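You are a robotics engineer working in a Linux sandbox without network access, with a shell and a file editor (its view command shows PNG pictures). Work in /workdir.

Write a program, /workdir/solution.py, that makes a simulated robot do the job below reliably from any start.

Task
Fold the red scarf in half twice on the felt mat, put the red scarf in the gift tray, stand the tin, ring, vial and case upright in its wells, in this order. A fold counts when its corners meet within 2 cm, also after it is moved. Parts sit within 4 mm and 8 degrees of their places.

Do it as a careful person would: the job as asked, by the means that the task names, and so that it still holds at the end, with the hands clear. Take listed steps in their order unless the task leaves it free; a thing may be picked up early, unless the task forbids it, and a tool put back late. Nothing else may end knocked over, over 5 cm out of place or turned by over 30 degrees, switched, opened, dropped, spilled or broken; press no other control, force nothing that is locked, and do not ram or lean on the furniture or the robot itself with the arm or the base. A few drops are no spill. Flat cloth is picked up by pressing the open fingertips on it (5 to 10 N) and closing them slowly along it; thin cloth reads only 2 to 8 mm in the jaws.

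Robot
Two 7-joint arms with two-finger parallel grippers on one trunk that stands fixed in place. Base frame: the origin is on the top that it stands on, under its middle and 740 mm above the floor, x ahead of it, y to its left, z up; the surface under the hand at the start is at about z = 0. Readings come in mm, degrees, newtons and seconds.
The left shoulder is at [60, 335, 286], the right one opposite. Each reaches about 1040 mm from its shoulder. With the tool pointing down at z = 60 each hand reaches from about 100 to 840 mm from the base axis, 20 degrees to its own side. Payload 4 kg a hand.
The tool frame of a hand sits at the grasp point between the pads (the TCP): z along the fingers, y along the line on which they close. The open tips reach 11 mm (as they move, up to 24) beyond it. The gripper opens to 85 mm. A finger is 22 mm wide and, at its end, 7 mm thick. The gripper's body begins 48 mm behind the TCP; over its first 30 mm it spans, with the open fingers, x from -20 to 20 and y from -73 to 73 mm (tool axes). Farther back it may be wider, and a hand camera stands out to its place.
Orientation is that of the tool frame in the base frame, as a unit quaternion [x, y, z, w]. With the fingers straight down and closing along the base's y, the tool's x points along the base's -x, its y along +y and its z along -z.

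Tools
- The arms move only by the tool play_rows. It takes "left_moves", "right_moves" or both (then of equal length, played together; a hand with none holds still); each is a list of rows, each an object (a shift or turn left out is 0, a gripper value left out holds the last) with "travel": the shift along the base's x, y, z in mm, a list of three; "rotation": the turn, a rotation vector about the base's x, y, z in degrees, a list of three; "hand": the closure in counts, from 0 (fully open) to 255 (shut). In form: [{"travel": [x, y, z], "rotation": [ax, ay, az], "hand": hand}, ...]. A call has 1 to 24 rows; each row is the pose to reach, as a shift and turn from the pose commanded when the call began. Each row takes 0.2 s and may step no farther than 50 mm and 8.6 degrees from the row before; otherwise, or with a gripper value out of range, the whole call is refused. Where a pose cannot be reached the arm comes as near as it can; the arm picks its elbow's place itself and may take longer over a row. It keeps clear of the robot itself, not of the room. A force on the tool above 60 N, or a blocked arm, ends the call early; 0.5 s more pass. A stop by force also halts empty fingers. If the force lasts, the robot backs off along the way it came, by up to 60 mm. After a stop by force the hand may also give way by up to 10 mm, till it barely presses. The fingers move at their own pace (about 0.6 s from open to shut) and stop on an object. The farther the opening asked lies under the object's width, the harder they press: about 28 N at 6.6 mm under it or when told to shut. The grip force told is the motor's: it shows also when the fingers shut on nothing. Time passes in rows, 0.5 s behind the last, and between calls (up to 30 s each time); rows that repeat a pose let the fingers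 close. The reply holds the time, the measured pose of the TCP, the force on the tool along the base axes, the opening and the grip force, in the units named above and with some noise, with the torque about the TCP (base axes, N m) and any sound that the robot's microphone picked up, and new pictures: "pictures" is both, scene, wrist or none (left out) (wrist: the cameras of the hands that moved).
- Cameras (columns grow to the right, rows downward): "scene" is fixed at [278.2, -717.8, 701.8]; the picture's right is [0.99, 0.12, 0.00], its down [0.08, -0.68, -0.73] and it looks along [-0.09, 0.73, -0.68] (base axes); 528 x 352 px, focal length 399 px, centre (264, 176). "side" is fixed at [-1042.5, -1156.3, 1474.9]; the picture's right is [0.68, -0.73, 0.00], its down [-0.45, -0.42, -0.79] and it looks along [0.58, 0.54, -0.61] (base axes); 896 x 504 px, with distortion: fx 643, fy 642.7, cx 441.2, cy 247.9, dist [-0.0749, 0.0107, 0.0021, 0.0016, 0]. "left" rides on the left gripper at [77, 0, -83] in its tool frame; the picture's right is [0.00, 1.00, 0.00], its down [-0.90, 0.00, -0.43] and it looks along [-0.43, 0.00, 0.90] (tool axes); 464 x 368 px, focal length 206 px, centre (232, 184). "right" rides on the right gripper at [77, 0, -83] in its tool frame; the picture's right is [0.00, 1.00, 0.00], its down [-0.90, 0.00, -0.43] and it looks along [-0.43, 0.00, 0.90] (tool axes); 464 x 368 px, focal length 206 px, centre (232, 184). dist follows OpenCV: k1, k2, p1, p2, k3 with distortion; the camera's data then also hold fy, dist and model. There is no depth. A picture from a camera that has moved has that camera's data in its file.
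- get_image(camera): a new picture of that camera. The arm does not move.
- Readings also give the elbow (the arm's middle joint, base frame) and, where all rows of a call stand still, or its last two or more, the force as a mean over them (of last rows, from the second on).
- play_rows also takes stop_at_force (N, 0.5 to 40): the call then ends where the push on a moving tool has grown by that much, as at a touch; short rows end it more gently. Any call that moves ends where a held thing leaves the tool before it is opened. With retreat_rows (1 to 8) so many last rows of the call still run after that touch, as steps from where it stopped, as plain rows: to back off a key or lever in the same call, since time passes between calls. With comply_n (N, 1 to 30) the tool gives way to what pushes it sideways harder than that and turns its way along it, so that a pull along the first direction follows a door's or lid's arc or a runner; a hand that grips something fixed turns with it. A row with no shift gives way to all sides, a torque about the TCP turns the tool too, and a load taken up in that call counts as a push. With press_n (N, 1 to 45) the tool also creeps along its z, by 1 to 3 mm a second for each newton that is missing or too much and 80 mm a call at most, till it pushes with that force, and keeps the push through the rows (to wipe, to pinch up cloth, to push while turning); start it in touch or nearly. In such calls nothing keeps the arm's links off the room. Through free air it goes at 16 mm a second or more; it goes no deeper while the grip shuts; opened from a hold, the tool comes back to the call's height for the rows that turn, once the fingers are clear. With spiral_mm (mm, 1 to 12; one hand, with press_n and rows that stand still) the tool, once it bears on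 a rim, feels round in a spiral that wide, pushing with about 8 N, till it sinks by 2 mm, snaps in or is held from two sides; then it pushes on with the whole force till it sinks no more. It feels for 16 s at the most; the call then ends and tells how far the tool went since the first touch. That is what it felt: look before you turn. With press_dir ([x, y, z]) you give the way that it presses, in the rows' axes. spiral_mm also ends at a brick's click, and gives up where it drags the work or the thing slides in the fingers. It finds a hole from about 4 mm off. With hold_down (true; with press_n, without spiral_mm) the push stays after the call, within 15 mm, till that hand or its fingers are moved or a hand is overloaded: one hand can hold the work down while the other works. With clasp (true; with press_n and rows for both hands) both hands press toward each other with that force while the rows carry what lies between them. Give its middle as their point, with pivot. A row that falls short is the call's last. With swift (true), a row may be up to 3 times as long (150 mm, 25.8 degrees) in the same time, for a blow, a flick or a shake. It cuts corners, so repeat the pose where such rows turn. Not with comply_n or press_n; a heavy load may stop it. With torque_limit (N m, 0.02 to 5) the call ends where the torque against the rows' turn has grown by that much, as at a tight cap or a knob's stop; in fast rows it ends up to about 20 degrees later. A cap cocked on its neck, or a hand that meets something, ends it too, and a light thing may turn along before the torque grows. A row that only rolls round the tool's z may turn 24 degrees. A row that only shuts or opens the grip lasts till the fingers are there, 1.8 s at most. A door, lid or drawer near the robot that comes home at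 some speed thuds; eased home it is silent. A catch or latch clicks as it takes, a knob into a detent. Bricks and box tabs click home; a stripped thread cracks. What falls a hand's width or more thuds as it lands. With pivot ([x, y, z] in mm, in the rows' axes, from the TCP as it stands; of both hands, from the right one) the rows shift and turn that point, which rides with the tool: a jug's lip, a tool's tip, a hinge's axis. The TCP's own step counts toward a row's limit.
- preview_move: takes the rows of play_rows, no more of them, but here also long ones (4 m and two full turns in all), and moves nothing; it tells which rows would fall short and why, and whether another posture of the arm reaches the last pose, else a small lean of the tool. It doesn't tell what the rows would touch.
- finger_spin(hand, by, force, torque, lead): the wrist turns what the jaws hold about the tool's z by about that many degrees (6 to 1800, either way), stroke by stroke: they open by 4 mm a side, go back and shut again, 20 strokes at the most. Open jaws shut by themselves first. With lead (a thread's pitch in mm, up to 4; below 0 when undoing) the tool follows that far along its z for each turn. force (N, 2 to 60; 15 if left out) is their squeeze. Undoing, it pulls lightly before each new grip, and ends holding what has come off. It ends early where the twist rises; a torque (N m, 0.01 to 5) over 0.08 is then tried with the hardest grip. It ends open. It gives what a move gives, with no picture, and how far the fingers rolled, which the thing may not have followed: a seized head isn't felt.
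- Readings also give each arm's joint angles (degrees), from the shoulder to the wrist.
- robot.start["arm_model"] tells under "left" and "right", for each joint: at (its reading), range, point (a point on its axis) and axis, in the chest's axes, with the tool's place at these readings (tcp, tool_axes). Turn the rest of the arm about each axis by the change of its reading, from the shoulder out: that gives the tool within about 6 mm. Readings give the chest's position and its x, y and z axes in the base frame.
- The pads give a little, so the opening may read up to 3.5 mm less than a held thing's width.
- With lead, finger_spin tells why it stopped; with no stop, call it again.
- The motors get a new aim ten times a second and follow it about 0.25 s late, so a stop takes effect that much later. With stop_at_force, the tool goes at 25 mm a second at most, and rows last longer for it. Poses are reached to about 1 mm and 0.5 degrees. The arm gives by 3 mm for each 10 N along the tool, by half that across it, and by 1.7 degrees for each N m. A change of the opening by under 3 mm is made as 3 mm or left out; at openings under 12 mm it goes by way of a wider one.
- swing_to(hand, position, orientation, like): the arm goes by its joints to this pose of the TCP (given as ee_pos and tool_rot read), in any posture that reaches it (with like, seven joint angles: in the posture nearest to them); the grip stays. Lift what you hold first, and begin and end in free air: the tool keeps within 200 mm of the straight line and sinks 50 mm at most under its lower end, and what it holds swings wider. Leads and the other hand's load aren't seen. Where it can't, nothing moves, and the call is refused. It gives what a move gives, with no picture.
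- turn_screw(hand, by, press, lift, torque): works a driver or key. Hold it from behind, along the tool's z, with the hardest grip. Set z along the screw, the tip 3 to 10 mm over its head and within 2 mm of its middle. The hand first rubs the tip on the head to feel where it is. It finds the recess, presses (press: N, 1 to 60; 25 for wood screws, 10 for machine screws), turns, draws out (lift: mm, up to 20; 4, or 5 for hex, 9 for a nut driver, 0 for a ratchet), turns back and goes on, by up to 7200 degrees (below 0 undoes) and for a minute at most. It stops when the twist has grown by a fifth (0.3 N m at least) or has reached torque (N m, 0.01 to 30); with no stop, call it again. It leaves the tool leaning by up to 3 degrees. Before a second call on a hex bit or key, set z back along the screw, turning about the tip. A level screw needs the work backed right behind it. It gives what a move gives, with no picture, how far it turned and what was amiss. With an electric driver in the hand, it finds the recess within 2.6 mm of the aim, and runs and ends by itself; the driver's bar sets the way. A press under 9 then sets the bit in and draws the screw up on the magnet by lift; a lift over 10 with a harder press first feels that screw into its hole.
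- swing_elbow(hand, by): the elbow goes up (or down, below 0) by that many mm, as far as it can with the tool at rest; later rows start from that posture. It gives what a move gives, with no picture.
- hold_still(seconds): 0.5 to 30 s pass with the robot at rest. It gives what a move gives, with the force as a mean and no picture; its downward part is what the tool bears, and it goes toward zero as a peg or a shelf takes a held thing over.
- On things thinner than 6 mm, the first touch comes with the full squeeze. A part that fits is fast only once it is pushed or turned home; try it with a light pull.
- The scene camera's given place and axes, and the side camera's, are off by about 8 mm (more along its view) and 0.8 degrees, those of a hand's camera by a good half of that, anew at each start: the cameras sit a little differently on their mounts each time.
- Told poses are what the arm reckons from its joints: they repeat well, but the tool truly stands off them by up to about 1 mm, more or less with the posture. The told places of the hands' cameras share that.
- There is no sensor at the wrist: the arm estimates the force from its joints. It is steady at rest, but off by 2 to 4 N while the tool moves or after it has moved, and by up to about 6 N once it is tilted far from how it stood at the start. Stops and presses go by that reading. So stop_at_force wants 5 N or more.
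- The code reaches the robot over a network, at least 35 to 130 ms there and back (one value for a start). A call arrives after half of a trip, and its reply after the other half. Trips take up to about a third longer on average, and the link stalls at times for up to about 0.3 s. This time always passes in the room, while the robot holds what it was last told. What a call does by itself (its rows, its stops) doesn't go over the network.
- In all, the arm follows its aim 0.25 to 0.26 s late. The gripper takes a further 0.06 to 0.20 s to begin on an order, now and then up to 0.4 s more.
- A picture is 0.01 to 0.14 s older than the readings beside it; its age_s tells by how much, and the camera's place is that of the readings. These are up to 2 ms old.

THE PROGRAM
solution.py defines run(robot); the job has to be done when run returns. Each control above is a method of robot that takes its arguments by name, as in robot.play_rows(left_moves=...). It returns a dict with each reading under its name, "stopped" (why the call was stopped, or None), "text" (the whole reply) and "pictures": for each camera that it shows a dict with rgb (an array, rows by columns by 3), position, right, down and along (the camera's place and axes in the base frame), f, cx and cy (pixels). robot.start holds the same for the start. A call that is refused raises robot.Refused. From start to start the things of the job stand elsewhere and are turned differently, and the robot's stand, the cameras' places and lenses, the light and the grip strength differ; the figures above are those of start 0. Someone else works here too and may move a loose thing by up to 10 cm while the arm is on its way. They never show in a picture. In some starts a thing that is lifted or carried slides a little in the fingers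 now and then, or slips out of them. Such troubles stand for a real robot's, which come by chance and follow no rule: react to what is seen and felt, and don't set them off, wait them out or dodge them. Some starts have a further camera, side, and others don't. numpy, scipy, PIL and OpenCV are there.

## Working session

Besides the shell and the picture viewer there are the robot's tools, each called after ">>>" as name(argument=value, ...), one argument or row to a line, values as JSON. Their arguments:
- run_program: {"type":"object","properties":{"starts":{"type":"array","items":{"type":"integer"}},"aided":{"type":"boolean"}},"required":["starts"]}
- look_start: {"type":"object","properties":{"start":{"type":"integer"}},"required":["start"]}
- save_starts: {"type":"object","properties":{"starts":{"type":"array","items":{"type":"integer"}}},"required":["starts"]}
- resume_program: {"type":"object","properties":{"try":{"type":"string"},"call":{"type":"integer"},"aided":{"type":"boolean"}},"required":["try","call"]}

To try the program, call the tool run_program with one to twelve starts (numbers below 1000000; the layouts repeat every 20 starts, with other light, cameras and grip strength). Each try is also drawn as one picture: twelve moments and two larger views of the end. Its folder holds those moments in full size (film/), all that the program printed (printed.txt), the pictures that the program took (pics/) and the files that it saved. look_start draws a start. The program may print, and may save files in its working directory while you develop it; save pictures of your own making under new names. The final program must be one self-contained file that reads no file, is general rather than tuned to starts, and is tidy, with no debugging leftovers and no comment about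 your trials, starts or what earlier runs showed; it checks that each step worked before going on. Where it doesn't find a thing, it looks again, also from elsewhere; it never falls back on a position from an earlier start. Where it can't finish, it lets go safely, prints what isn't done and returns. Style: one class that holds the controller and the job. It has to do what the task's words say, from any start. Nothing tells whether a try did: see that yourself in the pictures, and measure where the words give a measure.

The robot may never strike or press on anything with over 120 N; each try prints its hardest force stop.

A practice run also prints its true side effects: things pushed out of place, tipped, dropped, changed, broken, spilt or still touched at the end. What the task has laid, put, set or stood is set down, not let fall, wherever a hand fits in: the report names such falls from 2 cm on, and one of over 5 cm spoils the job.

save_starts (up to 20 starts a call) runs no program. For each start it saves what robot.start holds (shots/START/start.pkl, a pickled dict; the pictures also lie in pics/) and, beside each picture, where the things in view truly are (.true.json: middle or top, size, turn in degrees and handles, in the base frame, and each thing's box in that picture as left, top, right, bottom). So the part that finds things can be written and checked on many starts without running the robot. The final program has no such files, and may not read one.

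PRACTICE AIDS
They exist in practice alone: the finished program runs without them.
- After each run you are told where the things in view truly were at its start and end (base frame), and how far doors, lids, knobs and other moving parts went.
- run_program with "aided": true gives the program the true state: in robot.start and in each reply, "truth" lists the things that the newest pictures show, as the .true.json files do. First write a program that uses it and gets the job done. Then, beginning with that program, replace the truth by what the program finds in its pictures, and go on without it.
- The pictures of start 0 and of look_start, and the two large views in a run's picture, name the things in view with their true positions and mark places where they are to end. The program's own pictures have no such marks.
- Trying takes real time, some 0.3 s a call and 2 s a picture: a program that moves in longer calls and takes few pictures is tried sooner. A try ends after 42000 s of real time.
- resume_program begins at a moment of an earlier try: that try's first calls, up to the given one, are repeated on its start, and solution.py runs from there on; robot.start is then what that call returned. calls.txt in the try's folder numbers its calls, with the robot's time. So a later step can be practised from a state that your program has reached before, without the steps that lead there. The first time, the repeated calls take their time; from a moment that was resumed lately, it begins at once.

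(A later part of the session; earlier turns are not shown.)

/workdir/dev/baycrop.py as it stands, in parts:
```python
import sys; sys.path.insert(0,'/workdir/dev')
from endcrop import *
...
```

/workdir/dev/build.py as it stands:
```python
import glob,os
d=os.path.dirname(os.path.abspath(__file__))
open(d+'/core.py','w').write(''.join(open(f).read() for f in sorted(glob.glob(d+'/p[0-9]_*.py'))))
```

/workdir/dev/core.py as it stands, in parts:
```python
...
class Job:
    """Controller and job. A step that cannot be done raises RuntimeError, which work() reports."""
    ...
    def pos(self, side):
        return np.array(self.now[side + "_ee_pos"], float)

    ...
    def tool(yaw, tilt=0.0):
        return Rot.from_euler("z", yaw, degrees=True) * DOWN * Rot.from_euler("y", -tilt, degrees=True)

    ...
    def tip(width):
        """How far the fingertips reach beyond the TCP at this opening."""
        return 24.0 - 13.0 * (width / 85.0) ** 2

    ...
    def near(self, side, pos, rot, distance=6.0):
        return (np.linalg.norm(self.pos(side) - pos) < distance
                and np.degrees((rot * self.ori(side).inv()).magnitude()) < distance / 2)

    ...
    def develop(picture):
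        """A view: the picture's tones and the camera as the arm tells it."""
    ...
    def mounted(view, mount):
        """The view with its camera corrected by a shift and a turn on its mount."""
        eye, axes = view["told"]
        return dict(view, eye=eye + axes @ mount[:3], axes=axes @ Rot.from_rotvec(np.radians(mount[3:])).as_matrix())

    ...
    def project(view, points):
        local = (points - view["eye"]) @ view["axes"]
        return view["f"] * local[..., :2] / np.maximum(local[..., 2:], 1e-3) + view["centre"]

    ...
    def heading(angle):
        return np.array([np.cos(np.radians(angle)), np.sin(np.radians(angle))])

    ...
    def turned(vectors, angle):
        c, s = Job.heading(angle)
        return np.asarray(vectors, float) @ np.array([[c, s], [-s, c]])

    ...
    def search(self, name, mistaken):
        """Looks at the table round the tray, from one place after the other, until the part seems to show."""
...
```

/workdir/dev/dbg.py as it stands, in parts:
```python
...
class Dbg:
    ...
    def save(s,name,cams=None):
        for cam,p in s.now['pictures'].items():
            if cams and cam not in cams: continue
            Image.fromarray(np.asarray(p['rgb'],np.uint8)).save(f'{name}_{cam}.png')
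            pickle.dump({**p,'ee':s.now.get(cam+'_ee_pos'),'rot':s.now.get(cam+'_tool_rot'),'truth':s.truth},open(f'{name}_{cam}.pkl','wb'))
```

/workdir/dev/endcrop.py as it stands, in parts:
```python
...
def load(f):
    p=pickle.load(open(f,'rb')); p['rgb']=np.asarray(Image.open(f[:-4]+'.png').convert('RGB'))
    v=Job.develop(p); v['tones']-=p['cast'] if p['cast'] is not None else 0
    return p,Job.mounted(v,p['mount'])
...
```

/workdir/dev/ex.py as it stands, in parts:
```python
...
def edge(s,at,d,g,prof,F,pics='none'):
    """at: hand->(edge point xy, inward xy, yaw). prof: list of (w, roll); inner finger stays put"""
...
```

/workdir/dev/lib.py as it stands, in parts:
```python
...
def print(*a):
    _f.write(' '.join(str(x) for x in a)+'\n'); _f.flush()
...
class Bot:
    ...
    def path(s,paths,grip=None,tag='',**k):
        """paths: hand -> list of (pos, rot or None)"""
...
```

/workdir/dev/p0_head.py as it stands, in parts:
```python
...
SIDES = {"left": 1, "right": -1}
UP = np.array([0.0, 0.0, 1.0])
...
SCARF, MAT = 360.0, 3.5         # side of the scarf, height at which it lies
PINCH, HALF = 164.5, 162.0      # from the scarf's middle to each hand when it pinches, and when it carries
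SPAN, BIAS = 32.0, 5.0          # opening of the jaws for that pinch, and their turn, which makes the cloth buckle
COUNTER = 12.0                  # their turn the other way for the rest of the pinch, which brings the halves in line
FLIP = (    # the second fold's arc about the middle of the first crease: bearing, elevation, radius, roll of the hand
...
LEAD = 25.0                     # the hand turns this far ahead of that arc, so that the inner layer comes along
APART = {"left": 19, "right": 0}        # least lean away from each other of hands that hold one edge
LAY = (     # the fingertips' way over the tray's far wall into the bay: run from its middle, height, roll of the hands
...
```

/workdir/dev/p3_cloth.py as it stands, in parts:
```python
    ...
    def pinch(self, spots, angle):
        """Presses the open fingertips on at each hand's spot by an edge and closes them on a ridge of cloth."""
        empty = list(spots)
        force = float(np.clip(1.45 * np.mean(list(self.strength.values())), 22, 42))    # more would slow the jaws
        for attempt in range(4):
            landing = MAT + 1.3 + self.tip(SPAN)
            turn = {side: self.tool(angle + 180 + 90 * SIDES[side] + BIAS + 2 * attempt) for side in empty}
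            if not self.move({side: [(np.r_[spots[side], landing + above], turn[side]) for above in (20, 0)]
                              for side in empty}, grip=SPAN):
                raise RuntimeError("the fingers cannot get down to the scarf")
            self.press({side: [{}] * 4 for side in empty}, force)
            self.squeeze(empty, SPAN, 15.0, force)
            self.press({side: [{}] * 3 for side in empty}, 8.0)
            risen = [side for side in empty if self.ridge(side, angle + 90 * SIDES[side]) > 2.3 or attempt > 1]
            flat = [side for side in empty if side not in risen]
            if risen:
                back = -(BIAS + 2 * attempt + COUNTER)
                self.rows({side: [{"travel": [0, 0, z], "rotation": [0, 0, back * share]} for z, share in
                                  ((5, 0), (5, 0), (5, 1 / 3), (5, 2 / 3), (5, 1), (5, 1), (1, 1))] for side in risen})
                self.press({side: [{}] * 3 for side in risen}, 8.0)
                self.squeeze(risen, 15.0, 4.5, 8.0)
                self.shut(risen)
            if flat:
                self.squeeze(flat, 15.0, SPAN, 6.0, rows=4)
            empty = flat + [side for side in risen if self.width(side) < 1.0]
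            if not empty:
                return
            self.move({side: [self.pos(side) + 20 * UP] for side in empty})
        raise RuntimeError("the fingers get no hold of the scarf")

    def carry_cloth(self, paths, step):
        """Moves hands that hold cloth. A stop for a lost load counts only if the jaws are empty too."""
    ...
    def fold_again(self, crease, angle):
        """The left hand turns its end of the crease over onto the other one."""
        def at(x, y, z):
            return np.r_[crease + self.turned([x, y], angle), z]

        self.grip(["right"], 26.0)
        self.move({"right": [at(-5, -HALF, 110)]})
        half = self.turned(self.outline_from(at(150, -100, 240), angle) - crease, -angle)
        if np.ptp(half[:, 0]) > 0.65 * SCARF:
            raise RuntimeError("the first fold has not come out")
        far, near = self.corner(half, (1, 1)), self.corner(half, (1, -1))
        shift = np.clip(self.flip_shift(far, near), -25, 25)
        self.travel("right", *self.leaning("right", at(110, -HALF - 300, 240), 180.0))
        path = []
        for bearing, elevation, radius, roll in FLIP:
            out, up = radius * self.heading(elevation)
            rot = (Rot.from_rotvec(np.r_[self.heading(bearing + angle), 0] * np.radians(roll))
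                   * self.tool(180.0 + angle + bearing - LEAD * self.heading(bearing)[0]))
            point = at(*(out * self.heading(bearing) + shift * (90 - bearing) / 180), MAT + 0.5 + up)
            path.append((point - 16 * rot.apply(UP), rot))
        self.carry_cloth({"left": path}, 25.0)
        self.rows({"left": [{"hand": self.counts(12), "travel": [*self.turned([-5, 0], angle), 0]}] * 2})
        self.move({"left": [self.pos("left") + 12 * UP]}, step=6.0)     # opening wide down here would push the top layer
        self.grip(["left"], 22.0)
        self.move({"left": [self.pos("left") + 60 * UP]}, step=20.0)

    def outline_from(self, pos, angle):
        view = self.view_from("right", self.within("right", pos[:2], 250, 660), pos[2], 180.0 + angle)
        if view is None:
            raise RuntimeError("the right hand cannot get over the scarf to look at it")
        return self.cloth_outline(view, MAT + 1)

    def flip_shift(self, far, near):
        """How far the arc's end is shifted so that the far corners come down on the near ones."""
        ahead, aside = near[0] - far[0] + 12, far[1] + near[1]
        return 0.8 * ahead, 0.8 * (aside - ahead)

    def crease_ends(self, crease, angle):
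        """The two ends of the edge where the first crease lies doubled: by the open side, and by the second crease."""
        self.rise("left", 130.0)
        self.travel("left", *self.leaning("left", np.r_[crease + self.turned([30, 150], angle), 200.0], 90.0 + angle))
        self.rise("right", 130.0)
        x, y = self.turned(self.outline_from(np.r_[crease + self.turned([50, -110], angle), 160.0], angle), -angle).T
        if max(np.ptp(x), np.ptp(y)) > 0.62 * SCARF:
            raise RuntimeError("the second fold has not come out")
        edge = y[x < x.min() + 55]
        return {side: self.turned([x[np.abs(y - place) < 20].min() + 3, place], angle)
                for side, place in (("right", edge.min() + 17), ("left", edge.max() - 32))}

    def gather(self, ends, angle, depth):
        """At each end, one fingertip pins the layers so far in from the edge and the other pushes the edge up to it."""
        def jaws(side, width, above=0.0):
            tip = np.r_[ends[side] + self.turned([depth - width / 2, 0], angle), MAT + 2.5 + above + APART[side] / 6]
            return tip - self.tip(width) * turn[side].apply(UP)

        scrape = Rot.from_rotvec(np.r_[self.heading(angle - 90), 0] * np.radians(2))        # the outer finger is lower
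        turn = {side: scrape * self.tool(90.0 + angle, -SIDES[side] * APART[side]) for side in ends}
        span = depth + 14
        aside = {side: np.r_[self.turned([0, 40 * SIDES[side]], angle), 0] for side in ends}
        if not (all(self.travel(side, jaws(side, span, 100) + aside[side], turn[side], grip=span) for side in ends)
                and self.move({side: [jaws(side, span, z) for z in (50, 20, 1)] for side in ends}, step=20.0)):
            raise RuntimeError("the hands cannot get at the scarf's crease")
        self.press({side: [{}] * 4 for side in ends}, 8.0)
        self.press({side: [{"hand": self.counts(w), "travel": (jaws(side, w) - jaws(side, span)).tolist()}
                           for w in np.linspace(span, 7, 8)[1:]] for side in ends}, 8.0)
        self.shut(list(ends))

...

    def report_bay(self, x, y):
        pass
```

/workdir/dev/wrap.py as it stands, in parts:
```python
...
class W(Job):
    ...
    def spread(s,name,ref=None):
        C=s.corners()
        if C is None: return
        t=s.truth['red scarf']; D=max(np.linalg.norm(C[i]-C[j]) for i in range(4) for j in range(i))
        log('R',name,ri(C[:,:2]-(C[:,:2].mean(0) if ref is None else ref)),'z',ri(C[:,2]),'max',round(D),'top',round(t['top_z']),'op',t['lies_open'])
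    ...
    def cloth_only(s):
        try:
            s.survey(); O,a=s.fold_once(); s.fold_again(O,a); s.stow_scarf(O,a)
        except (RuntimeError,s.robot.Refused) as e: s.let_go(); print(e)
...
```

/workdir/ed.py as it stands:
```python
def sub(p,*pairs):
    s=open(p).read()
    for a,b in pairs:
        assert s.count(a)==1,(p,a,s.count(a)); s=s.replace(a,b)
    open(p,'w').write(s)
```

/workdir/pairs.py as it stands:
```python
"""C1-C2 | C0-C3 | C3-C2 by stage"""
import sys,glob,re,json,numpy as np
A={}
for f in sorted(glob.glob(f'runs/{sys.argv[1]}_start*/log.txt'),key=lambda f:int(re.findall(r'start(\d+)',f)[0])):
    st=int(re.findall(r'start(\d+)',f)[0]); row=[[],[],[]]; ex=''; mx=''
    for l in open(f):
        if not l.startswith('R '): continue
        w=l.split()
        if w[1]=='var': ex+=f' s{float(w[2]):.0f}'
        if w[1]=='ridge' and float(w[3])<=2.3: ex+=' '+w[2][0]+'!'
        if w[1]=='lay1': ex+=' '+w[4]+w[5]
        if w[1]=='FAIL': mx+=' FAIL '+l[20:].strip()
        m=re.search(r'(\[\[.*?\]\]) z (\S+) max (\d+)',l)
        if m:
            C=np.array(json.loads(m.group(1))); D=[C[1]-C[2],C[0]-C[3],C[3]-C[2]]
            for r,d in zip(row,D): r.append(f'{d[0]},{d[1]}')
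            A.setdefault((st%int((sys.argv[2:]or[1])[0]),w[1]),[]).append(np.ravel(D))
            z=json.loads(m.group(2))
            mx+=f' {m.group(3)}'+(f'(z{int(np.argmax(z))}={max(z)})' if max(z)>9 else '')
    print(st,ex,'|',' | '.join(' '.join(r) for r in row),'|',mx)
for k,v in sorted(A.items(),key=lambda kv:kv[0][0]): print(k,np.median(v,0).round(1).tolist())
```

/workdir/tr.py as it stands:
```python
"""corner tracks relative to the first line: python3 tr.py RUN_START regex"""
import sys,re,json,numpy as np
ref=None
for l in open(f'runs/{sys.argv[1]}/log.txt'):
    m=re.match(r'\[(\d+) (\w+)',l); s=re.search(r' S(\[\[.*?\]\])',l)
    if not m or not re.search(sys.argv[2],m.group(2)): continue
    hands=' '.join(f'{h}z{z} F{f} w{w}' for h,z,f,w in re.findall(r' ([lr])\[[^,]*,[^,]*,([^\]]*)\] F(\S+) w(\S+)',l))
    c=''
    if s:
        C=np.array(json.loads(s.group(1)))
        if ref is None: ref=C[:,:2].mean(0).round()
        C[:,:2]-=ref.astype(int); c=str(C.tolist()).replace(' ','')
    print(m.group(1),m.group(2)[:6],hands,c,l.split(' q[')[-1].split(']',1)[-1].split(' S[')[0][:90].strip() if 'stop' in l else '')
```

```bash
cd /workdir; python3 pairs.py 217 2; python3 cs.py 217 | grep -E '^[0-9]'; grep -h 'R lifted' runs/217_*/log.txt | cut -c1-28 | tr '\n' ' '; grep -l 'out of reach' runs/217_*/log.txt
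```

```text
290  s20 [-3,2][-2,2] | -327,4 -2,2 -1,3 3,5 10,12 11,12 | -325,5 14,6 9,5 12,7 9,1 10,1 | 2,360 -22,-20 -22,-20 -20,-18 -23,-16 -23,-16 |  487 29 31 33 43(z0=10) 44(z0=10)
291  s28 [0,-2][-9,-1] | -326,-1 -6,-1 -4,0 -4,0 -4,2 -2,2 | -330,0 3,-2 1,-4 7,-1 8,0 7,0 | 0,360 0,3 -2,2 0,4 2,5 3,5 |  488 9 4 11 13 12
292  s31 [-1,0][-3,0] | -328,0 -1,1 -1,0 -2,0 -3,6 -3,5 | -327,0 3,1 -1,0 -3,0 0,-2 0,0 | -1,360 -3,-3 -5,-4 -5,-4 -7,-2 -7,-3 |  487 5 7 9 10 9
293  s22 [-2,2][-2,1] | -330,2 -1,1 -1,2 -1,2 0,10 0,10 | -330,2 7,3 2,1 2,2 0,2 0,2 | 0,360 -3,0 -4,0 -2,0 -4,2 -4,2 |  490 8 5 5 9(z0=11) 9(z0=11)
294  s20 [-10,6][1,6] | -320,4 3,8 4,8 3,7 4,10 4,11 | -324,4 3,-1 -4,-5 -2,-5 1,-2 1,-2 | 6,360 -1,6 0,5 -2,5 -3,4 -3,5 |  484 9 11 11 12(z0=10) 12(z0=10)
295  s28 [0,0][-2,0] | -329,0 0,2 0,2 0,2 2,6 2,5 | -330,0 3,-1 1,-2 0,-1 2,-2 2,-4 | 0,360 -10,-8 -8,-4 -8,-6 -10,-6 -10,-5 |  488 14 12 12 18 18
296  s26 [0,2][-1,2] | -327,0 -1,2 0,2 -1,2 -6,6 -7,7 | -326,0 11,8 7,4 10,5 6,2 6,2 | -2,360 -15,-14 -14,-15 -13,-15 -16,-16 -14,-14 |  488 21 22 21 28(z0=23) 22
297  s29 [0,2][-2,2] | -324,2 -2,2 0,3 -2,4 12,15 12,15 | -332,2 -2,-4 -2,-10 2,-5 1,-8 0,-9 | 4,360 2,-8 -2,-9 0,-8 -1,-3 0,-3 |  488 14 22 17 29 30
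298  s32 [0,-1][-11,0] | -323,0 -5,2 -3,0 -3,2 0,6 0,6 | -326,0 -2,-1 -3,-4 -1,-2 0,-1 0,-1 | -2,360 14,11 13,10 14,12 16,12 16,12 |  487 21 19 20 20 20
299  s26 [1,-1][-2,1] | -329,2 -1,2 -1,2 -1,2 1,4 1,4 | -314,2 2,-2 0,-3 3,-1 2,-4 3,-3 | -7,360 -1,-2 -4,-5 1,-1 1,2 2,2 |  484 13(z0=14) 14(z0=13) 13(z0=14) 15(z0=20) 14(z0=17)
302  s36 [2,-2][-5,-2] | -327,0 -4,0 -2,1 -2,1 2,6 2,8 | -328,0 6,0 4,-1 2,0 5,0 6,0 | -1,360 -13,0 -12,-2 -8,-2 -10,-1 -10,0 |  488 13 13 9 14 14
309  s33 [-5,3][-1,3] | -328,4 1,3 1,4 0,4 1,8 1,8 | -324,4 4,0 -2,-4 -5,-3 0,-2 0,-2 | 2,360 -4,2 -3,2 -2,1 -6,1 -6,1 |  487 5 9 9 11 11
(0, 'pinched') [-327.0, 0.0, -326.0, 0.0, -1.0, 360.0]
(0, 'flip') [-1.5, 2.0, 4.5, 0.5, -8.0, -1.5]
(0, 'shut') [-1.0, 1.5, 1.5, -0.5, -8.5, -3.0]
(0, 'lifted') [-1.5, 2.0, 0.5, 0.0, -6.5, -3.0]
(0, 'laid') [1.0, 6.0, 3.0, -0.5, -8.5, -1.5]
(0, 'tray') [1.0, 7.5, 3.5, 0.0, -8.5, -1.5]
(1, 'pinched') [-328.5, 2.0, -330.0, 2.0, 0.0, 360.0]
(1, 'flip') [-1.0, 2.0, 3.0, -1.5, -2.0, -1.0]
(1, 'shut') [-0.5, 2.0, 0.5, -3.5, -3.5, -2.0]
(1, 'lifted') [-1.0, 2.0, 2.0, -1.0, -1.0, -0.5]
(1, 'laid') [1.0, 7.0, 1.5, -2.0, -2.5, 1.5]
(1, 'tray') [1.0, 6.5, 1.0, -2.5, -2.0, 1.5]
290 s20 l7.4 r5.1 [161,161,163,164][-3,2][-2,2]
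291 s28 l6.1 r6.6 [163,145,154,163][0,-2][-9,-1]
292 s31 l6.7 r5.8 [161,159,162,162][-1,0][-3,0]
293 s22 l7.0 r5.5 [162,161,163,164][-2,2][-2,1]
294 s20 l6.8 r6.7 [149,161,160,159][-10,6][1,6]
295 s28 l7.1 r6.6 [164,161,163,164][0,0][-2,0]
296 s26 l7.7 r6.0 [161,161,162,161][0,2][-1,2]
297 s29 l5.8 r6.8 [163,160,162,163][0,2][-2,2]
298 s32 l6.0 r6.8 [159,145,156,159][0,-1][-11,0]
299 s26 l6.1 r5.9 [156,162,164,155][1,-1][-2,1]
302 s36 l6.3 r5.3 [163,155,160,161][2,-2][-5,-2]
309 s33 l6.7 r5.5 [159,161,162,164][-5,3][-1,3]
R lifted 0.00 w2.0,2.0 [[-2, R lifted 0.00 w1.9,1.9 [[6,1 R lifted 0.00 w2.0,2.0 [[-4, R lifted 0.00 w2.3,2.0 [[1,1 R lifted 0.00 w2.4,1.9 [[-3, R lifted 0.00 w1.6,2.1 [[-4, R lifted 0.00 w1.9,1.9 [[1,- R lifted 0.00 w2.0,2.4 [[2,- R lifted 0.00 w2.4,2.0 [[7,4 R lifted 0.00 w2.4,2.0 [[3,- R lifted 0.00 w1.9,1.9 [[-2, R lifted 0.00 w2.8,2.0 [[-5, 
```

```bash
cd /workdir
grep -H 'R seen' runs/217_*/log.txt | sed 's/runs.217_start//; s/.log.txt:R seen//'
cat > flipv.py <<'E'
"""rectified views after the flip: python3 flipv.py RUN [starts]"""
import glob,numpy as np,cv2,pickle,re,sys
sys.path.insert(0,'dev')
from PIL import Image,ImageDraw
from core import Job
ims=[]; S=1.45
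for d in sorted(glob.glob(f'runs/{sys.argv[1]}_start*')):
    if sys.argv[2:] and d.split('start')[1] not in sys.argv[2:]: continue
    fs=sorted(glob.glob(d+'/v*_outline_from_right.png'))
    if len(fs)<2: continue
    f=fs[1]; p=pickle.load(open(f[:-3]+'pkl','rb')); p['rgb']=np.array(Image.open(f))
    v=Job.mounted(Job.develop(p),p['mount']); C=np.array(p['truth']['red scarf']['own_corners']); c=C[2]
    gx,gy=np.meshgrid(c[0]+30-np.arange(340)/S,c[1]+200-np.arange(340)/S,indexing='ij')
    px=Job.project(v,np.dstack([gx,gy,np.full(gx.shape,4.)])).astype(np.float32)
    im=Image.fromarray(cv2.remap(p['rgb'],px[...,0],px[...,1],cv2.INTER_CUBIC)); D=ImageDraw.Draw(im)
    for i,k in enumerate(C): u,w=(c[1]+200-k[1])*S,(c[0]+30-k[0])*S; D.ellipse([u-2,w-2,u+2,w+2],fill=['blue','green','black','yellow'][i])
    D.text((2,2),d[5:],fill=(0,0,255)); ims.append(im)
n=4; W=Image.new('RGB',(340*n,340*((len(ims)+n-1)//n)))
for i,im in enumerate(ims): W.paste(im,(340*(i%n),340*(i//n)))
W.save('t1.png')
E
python3 flipv.py 217; python3 tr.py 217_start290 'fold_again' | cut -c1-160;  python3 tr.py 217_start292 'fold_again' | cut -c1-160; python3 tr.py 217_start298 'fold_again' | cut -c1-160
```

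```text
290 [161.6,179.3] [162.4,-179.3] shift [10.2,-10.2]
291 [161.8,174.4] [153.6,-184.7] shift [3.0,-11.2]
292 [161.8,181.9] [160.5,-181.3] shift [8.5,-8.0]
293 [162.2,179.5] [162.4,-180.5] shift [9.8,-10.5]
294 [158.4,183.5] [159.1,-179.2] shift [10.2,-6.7]
295 [163.2,178.8] [162.0,-180.5] shift [8.6,-10.0]
296 [161.9,177.9] [160.7,-181.8] shift [8.6,-11.7]
297 [161.3,177.0] [159.4,-180.9] shift [8.1,-11.2]
298 [158.0,174.5] [155.6,-184.0] shift [7.7,-15.3]
299 [157.2,182.1] [164.6,-177.0] shift [15.6,-11.4]
302 [162.3,181.9] [159.1,-183.2] shift [7.0,-8.1]
309 [163.9,181.3] [163.0,-180.3] shift [8.8,-8.0]
43 fold_a rz35.9 F[0,0,0] w25.6 [[-2,182,3],[-1,-179,3],[1,-181,4],[1,180,3]] 
44 fold_a rz109.8 F[0,0,0] w25.6  
47 fold_a rz240.2 F[1,0,0] w85.2  
48 fold_a lz141.0 F[-1,-1,0] w1.6 [[52,-16,3],[3,-173,3],[4,-175,4],[43,-24,3]] 
49 fold_a lz38.6 F[0,-1,-1] w1.6 [[-4,-187,4],[3,-173,3],[3,-176,4],[-16,-193,3]] 
50 fold_a lz38.0 F[-2,-2,0] w11.6 [[-4,-188,4],[3,-173,3],[4,-175,4],[-17,-194,3]] 
51 fold_a lz50.3 F[-1,-1,-1] w11.6  
52 fold_a lz50.1 F[-1,-1,-1] w21.6  
53 fold_a lz110.1 F[0,1,-1] w21.6  
41 fold_a rz35.6 F[1,2,0] w25.5 [[0,179,3],[-2,-181,3],[0,-180,3],[1,180,4]] 
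42 fold_a rz110.1 F[0,1,-1] w25.5  
45 fold_a rz240.0 F[1,1,-1] w84.7 [[0,179,3],[-2,-181,3],[0,-180,3],[1,180,4]] 
46 fold_a lz140.2 F[0,0,1] w1.5 [[60,-3,3],[1,-174,3],[3,-174,3],[45,-12,4]] 
47 fold_a lz37.9 F[0,0,-1] w1.5 [[-2,-180,5],[1,-174,3],[2,-175,4],[-1,-178,5]] 
48 fold_a lz37.8 F[-1,1,-1] w11.7 [[1,-177,4],[1,-174,3],[2,-175,4],[-1,-178,4]] 
49 fold_a lz50.8 F[0,0,-1] w11.7 [[2,-177,5],[1,-174,3],[2,-175,4],[-1,-178,4]] 
50 fold_a lz50.6 F[0,0,-1] w21.6 [[2,-177,4],[1,-174,3],[2,-175,4],[-1,-178,4]] 
51 fold_a lz110.0 F[0,0,-2] w21.6  
43 fold_a rz36.1 F[1,1,0] w25.6 [[4,180,3],[-9,-180,3],[1,-179,3],[5,181,5]] 
44 fold_a rz110.3 F[1,0,1] w25.6  
47 fold_a rz239.6 F[0,0,1] w85.2  
48 fold_a lz139.8 F[0,2,-4] w1.6 [[58,-5,3],[-5,-175,3],[5,-175,3],[52,-9,3]] 
49 fold_a lz38.7 F[2,1,-1] w1.6 [[6,-171,5],[-5,-176,3],[0,-178,4],[11,-168,3]] 
50 fold_a lz38.5 F[1,1,-1] w11.6 [[8,-170,4],[-6,-176,3],[0,-178,4],[13,-167,3]] 
51 fold_a lz50.8 F[1,1,-1] w11.6 [[12,-168,4],[-5,-176,3],[0,-178,4],[14,-167,3]] 
52 fold_a lz50.7 F[1,1,-1] w21.6  
53 fold_a lz110.9 F[1,1,0] w21.6  
```

View /workdir/t1.png

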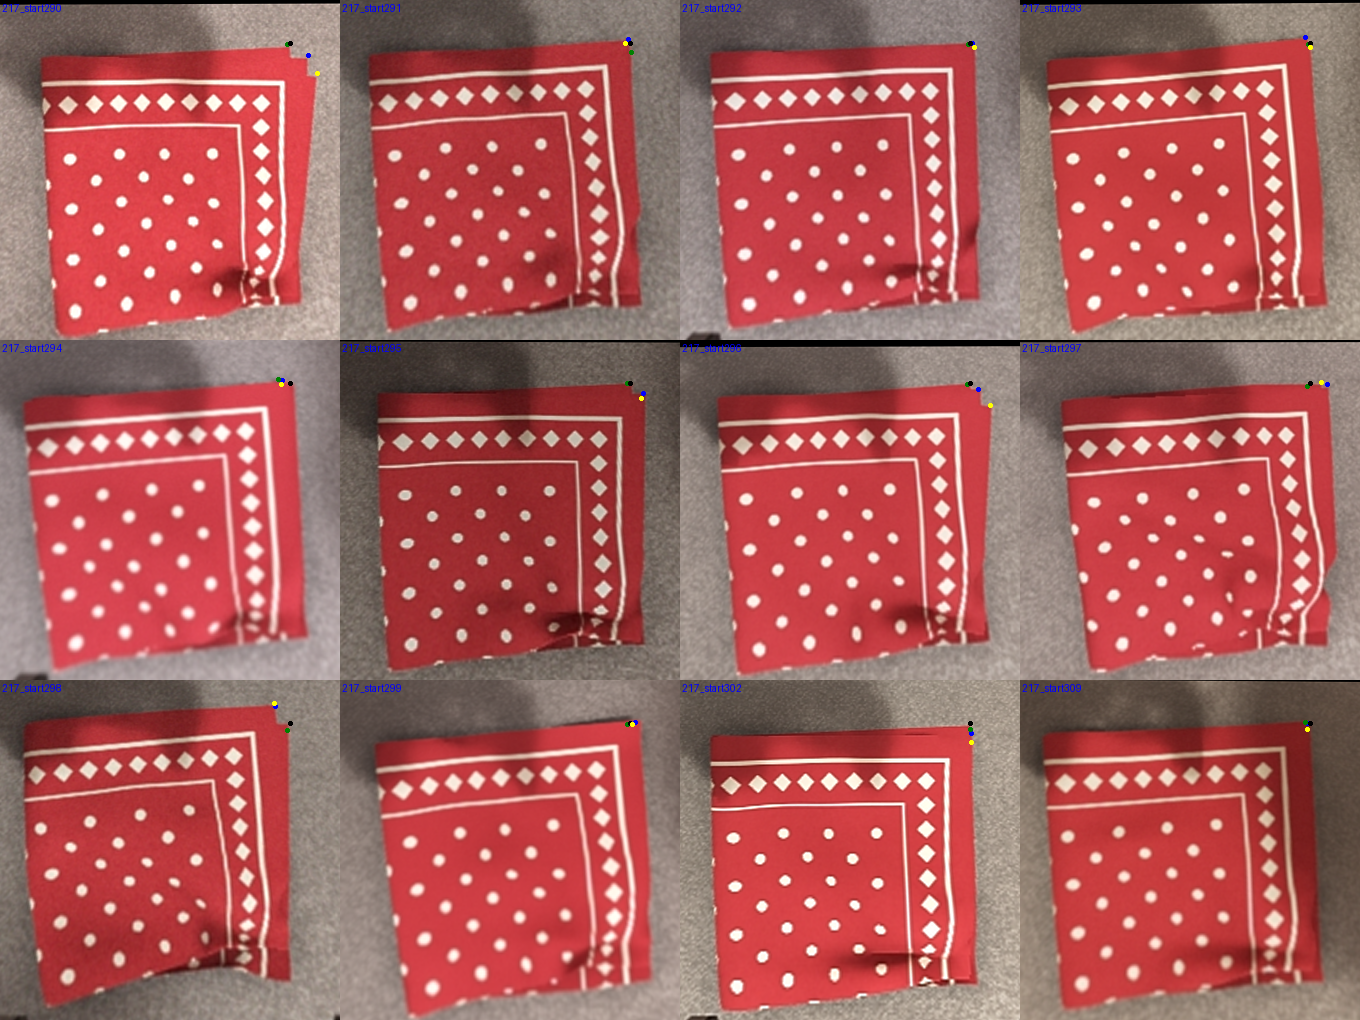

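```bash
cd /workdir; cat > /tmp/a.py <<'E'
import glob,re,json,numpy as np
R=[]
for f in sorted(glob.glob('runs/21[567]_start*/log.txt')):
    S=[];seen=None
    for l in open(f):
        m=re.match(r'\[(\d+) (\w+)',l); s=re.search(r' S(\[\[.*?\]\])',l)
        if l.startswith('R seen'): seen=l.split()[2:]
        if m and m.group(2)=='fold_again' and s:
            z=re.search(r' l\[[^,]*,[^,]*,([^\]]*)\] F\S+ w(\S+)',l); S.append((np.array(json.loads(s.group(1))),z and (float(z.group(1)),float(z.group(2)))))
    a=S[0][0]; e=[c for c,z in S if z and z[0]<45 and z[1]<3]
    if not e: continue
    b=e[0]; c=S[-1][0]
    R.append(np.r_[b[1:3,0].max()-a[1:3,0].max(), b[2,:2]-a[2,:2], b[[0,3],0].max()-b[1:3,0].max(), (c-b)[0,:2],(c-b)[3,:2]])
R=np.array(R); print(R[:,:4].T); print(R.mean(0).round(1),R.std(0).round(1))
E
python3 /tmp/a.py
```

```text
[[  0   4   4   0   3   3   2   0   3   1   3   3   3   4   4   4 -35   0
    3   4   4   2   4   4   2   3   2   3   4   2   5   3  -1   3   2   3]
 [  0   4   3  -1   3   3   2  -1   2   0   3   3   3   7   3   3 -35   0
    4  -1   2   2   4   4   2   3   2   3   3   2   5   3  -1   3   2   2]
 [  4   8   5   0   6   3   3  -2   4   2   6   4   6   1   5   7   1   2
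    6   1   6   5   6   6   5   7   5   8   5   5   6   9   1   5   4   6]
 [  2  -4  -1   2  -4  -3   3  11   4   0  -4   2  -3  -1   1   1  40  -4
    1   5   0   4   0  -3  -7   0  -3   3   0  -6  -8   1  11  -2  -7  -2]]
[ 1.6  1.3  4.5  0.8  3.4  1.7  0.4 -0.1] [6.3 6.4 2.4 7.8 2.2 1.5 1.4 0.9]
```

```bash
cd /workdir; cat > /tmp/e.py <<'E'
import sys; sys.path[:0]=['/workdir','/workdir/dev']
from ed import sub
sub('dev/p0_head.py',('COUNTER = 12.0 ','COUNTER = 18.0 '),
('''APART = {''','''SHORT = 12.0                    # the arc ends this far short, and the layers are then drawn into line by sight
ASKEW = {"left": 0, "right": -6}        # turn of the jaws that gather the folded edge; the lowest layer buckles by it
APART = {'''))
sub('dev/p3_cloth.py',
('''((5, 0), (5, 0), (5, 1 / 3), (5, 2 / 3), (5, 1), (5, 1), (1, 1))] for side in risen})''',
 '''zip((5, 5, 5, 5, 5, 5, 5, 1), (0, 0, 0.25, 0.5, 0.75, 1, 1, 1))] for side in risen})'''),
('shift = np.clip(self.flip_shift(far, near), -25, 25)','shift = np.clip(self.flip_shift(far, near), -25, 25) + [SHORT, 0]'),
('''        self.carry_cloth({"left": path}, 25.0)
''','''        self.carry_cloth({"left": path}, 25.0)
        for _ in range(3):
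            x, y = self.turned(self.outline_from(at(160, -HALF - 60, 170), angle) - crease, -angle).T
            ahead = x[y < y.min() + 60].max() - near[0] - 4.5
            self.report_ahead(ahead)
            if ahead < 3:
                break
            self.carry_cloth({"left": [self.pos("left") - np.r_[min(ahead, 16) * self.heading(angle), 0]]}, 4.0)
'''),
('''            tip = np.r_[ends[side] + self.turned([depth - width / 2, 0], angle), MAT + 2.5 + above + APART[side] / 6]
            return tip - self.tip(width) * turn[side].apply(UP)
''','''            place = ends[side] + self.turned([depth, 0], angle) - self.heading(angle + ASKEW[side]) * width / 2
            return np.r_[place, MAT + 2.5 + above + APART[side] / 6] - self.tip(width) * turn[side].apply(UP)
'''),
('self.tool(90.0 + angle, -SIDES[side] * APART[side])','self.tool(90.0 + angle + ASKEW[side], -SIDES[side] * APART[side])'),
('("right", edge.min() + 17)','("right", edge.min() + 15)'),
('''    def report_bay(self, x, y):
        pass''','''    def report_bay(self, x, y):
        pass

    def report_ahead(self, x):
        pass'''))
sub('dev/wrap.py',("    def report_bay(","    def report_ahead(s,x): s.spread(f'ahead {x:.0f}')\n    def report_bay("))
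sub('pairs.py',("            mx+=f' {m.group(3)}'","            mx+=(f' a{w[2]}:' if w[1]=='ahead' else ' ')+f'{m.group(3)}'"))
E
python3 /tmp/e.py && python3 dev/build.py && cat > solution.py <<'E'
import sys; sys.path.insert(0,'/workdir/dev')
from wrap import *
def run(robot): W(robot).cloth_only()
E
```

```text
(no output)
```

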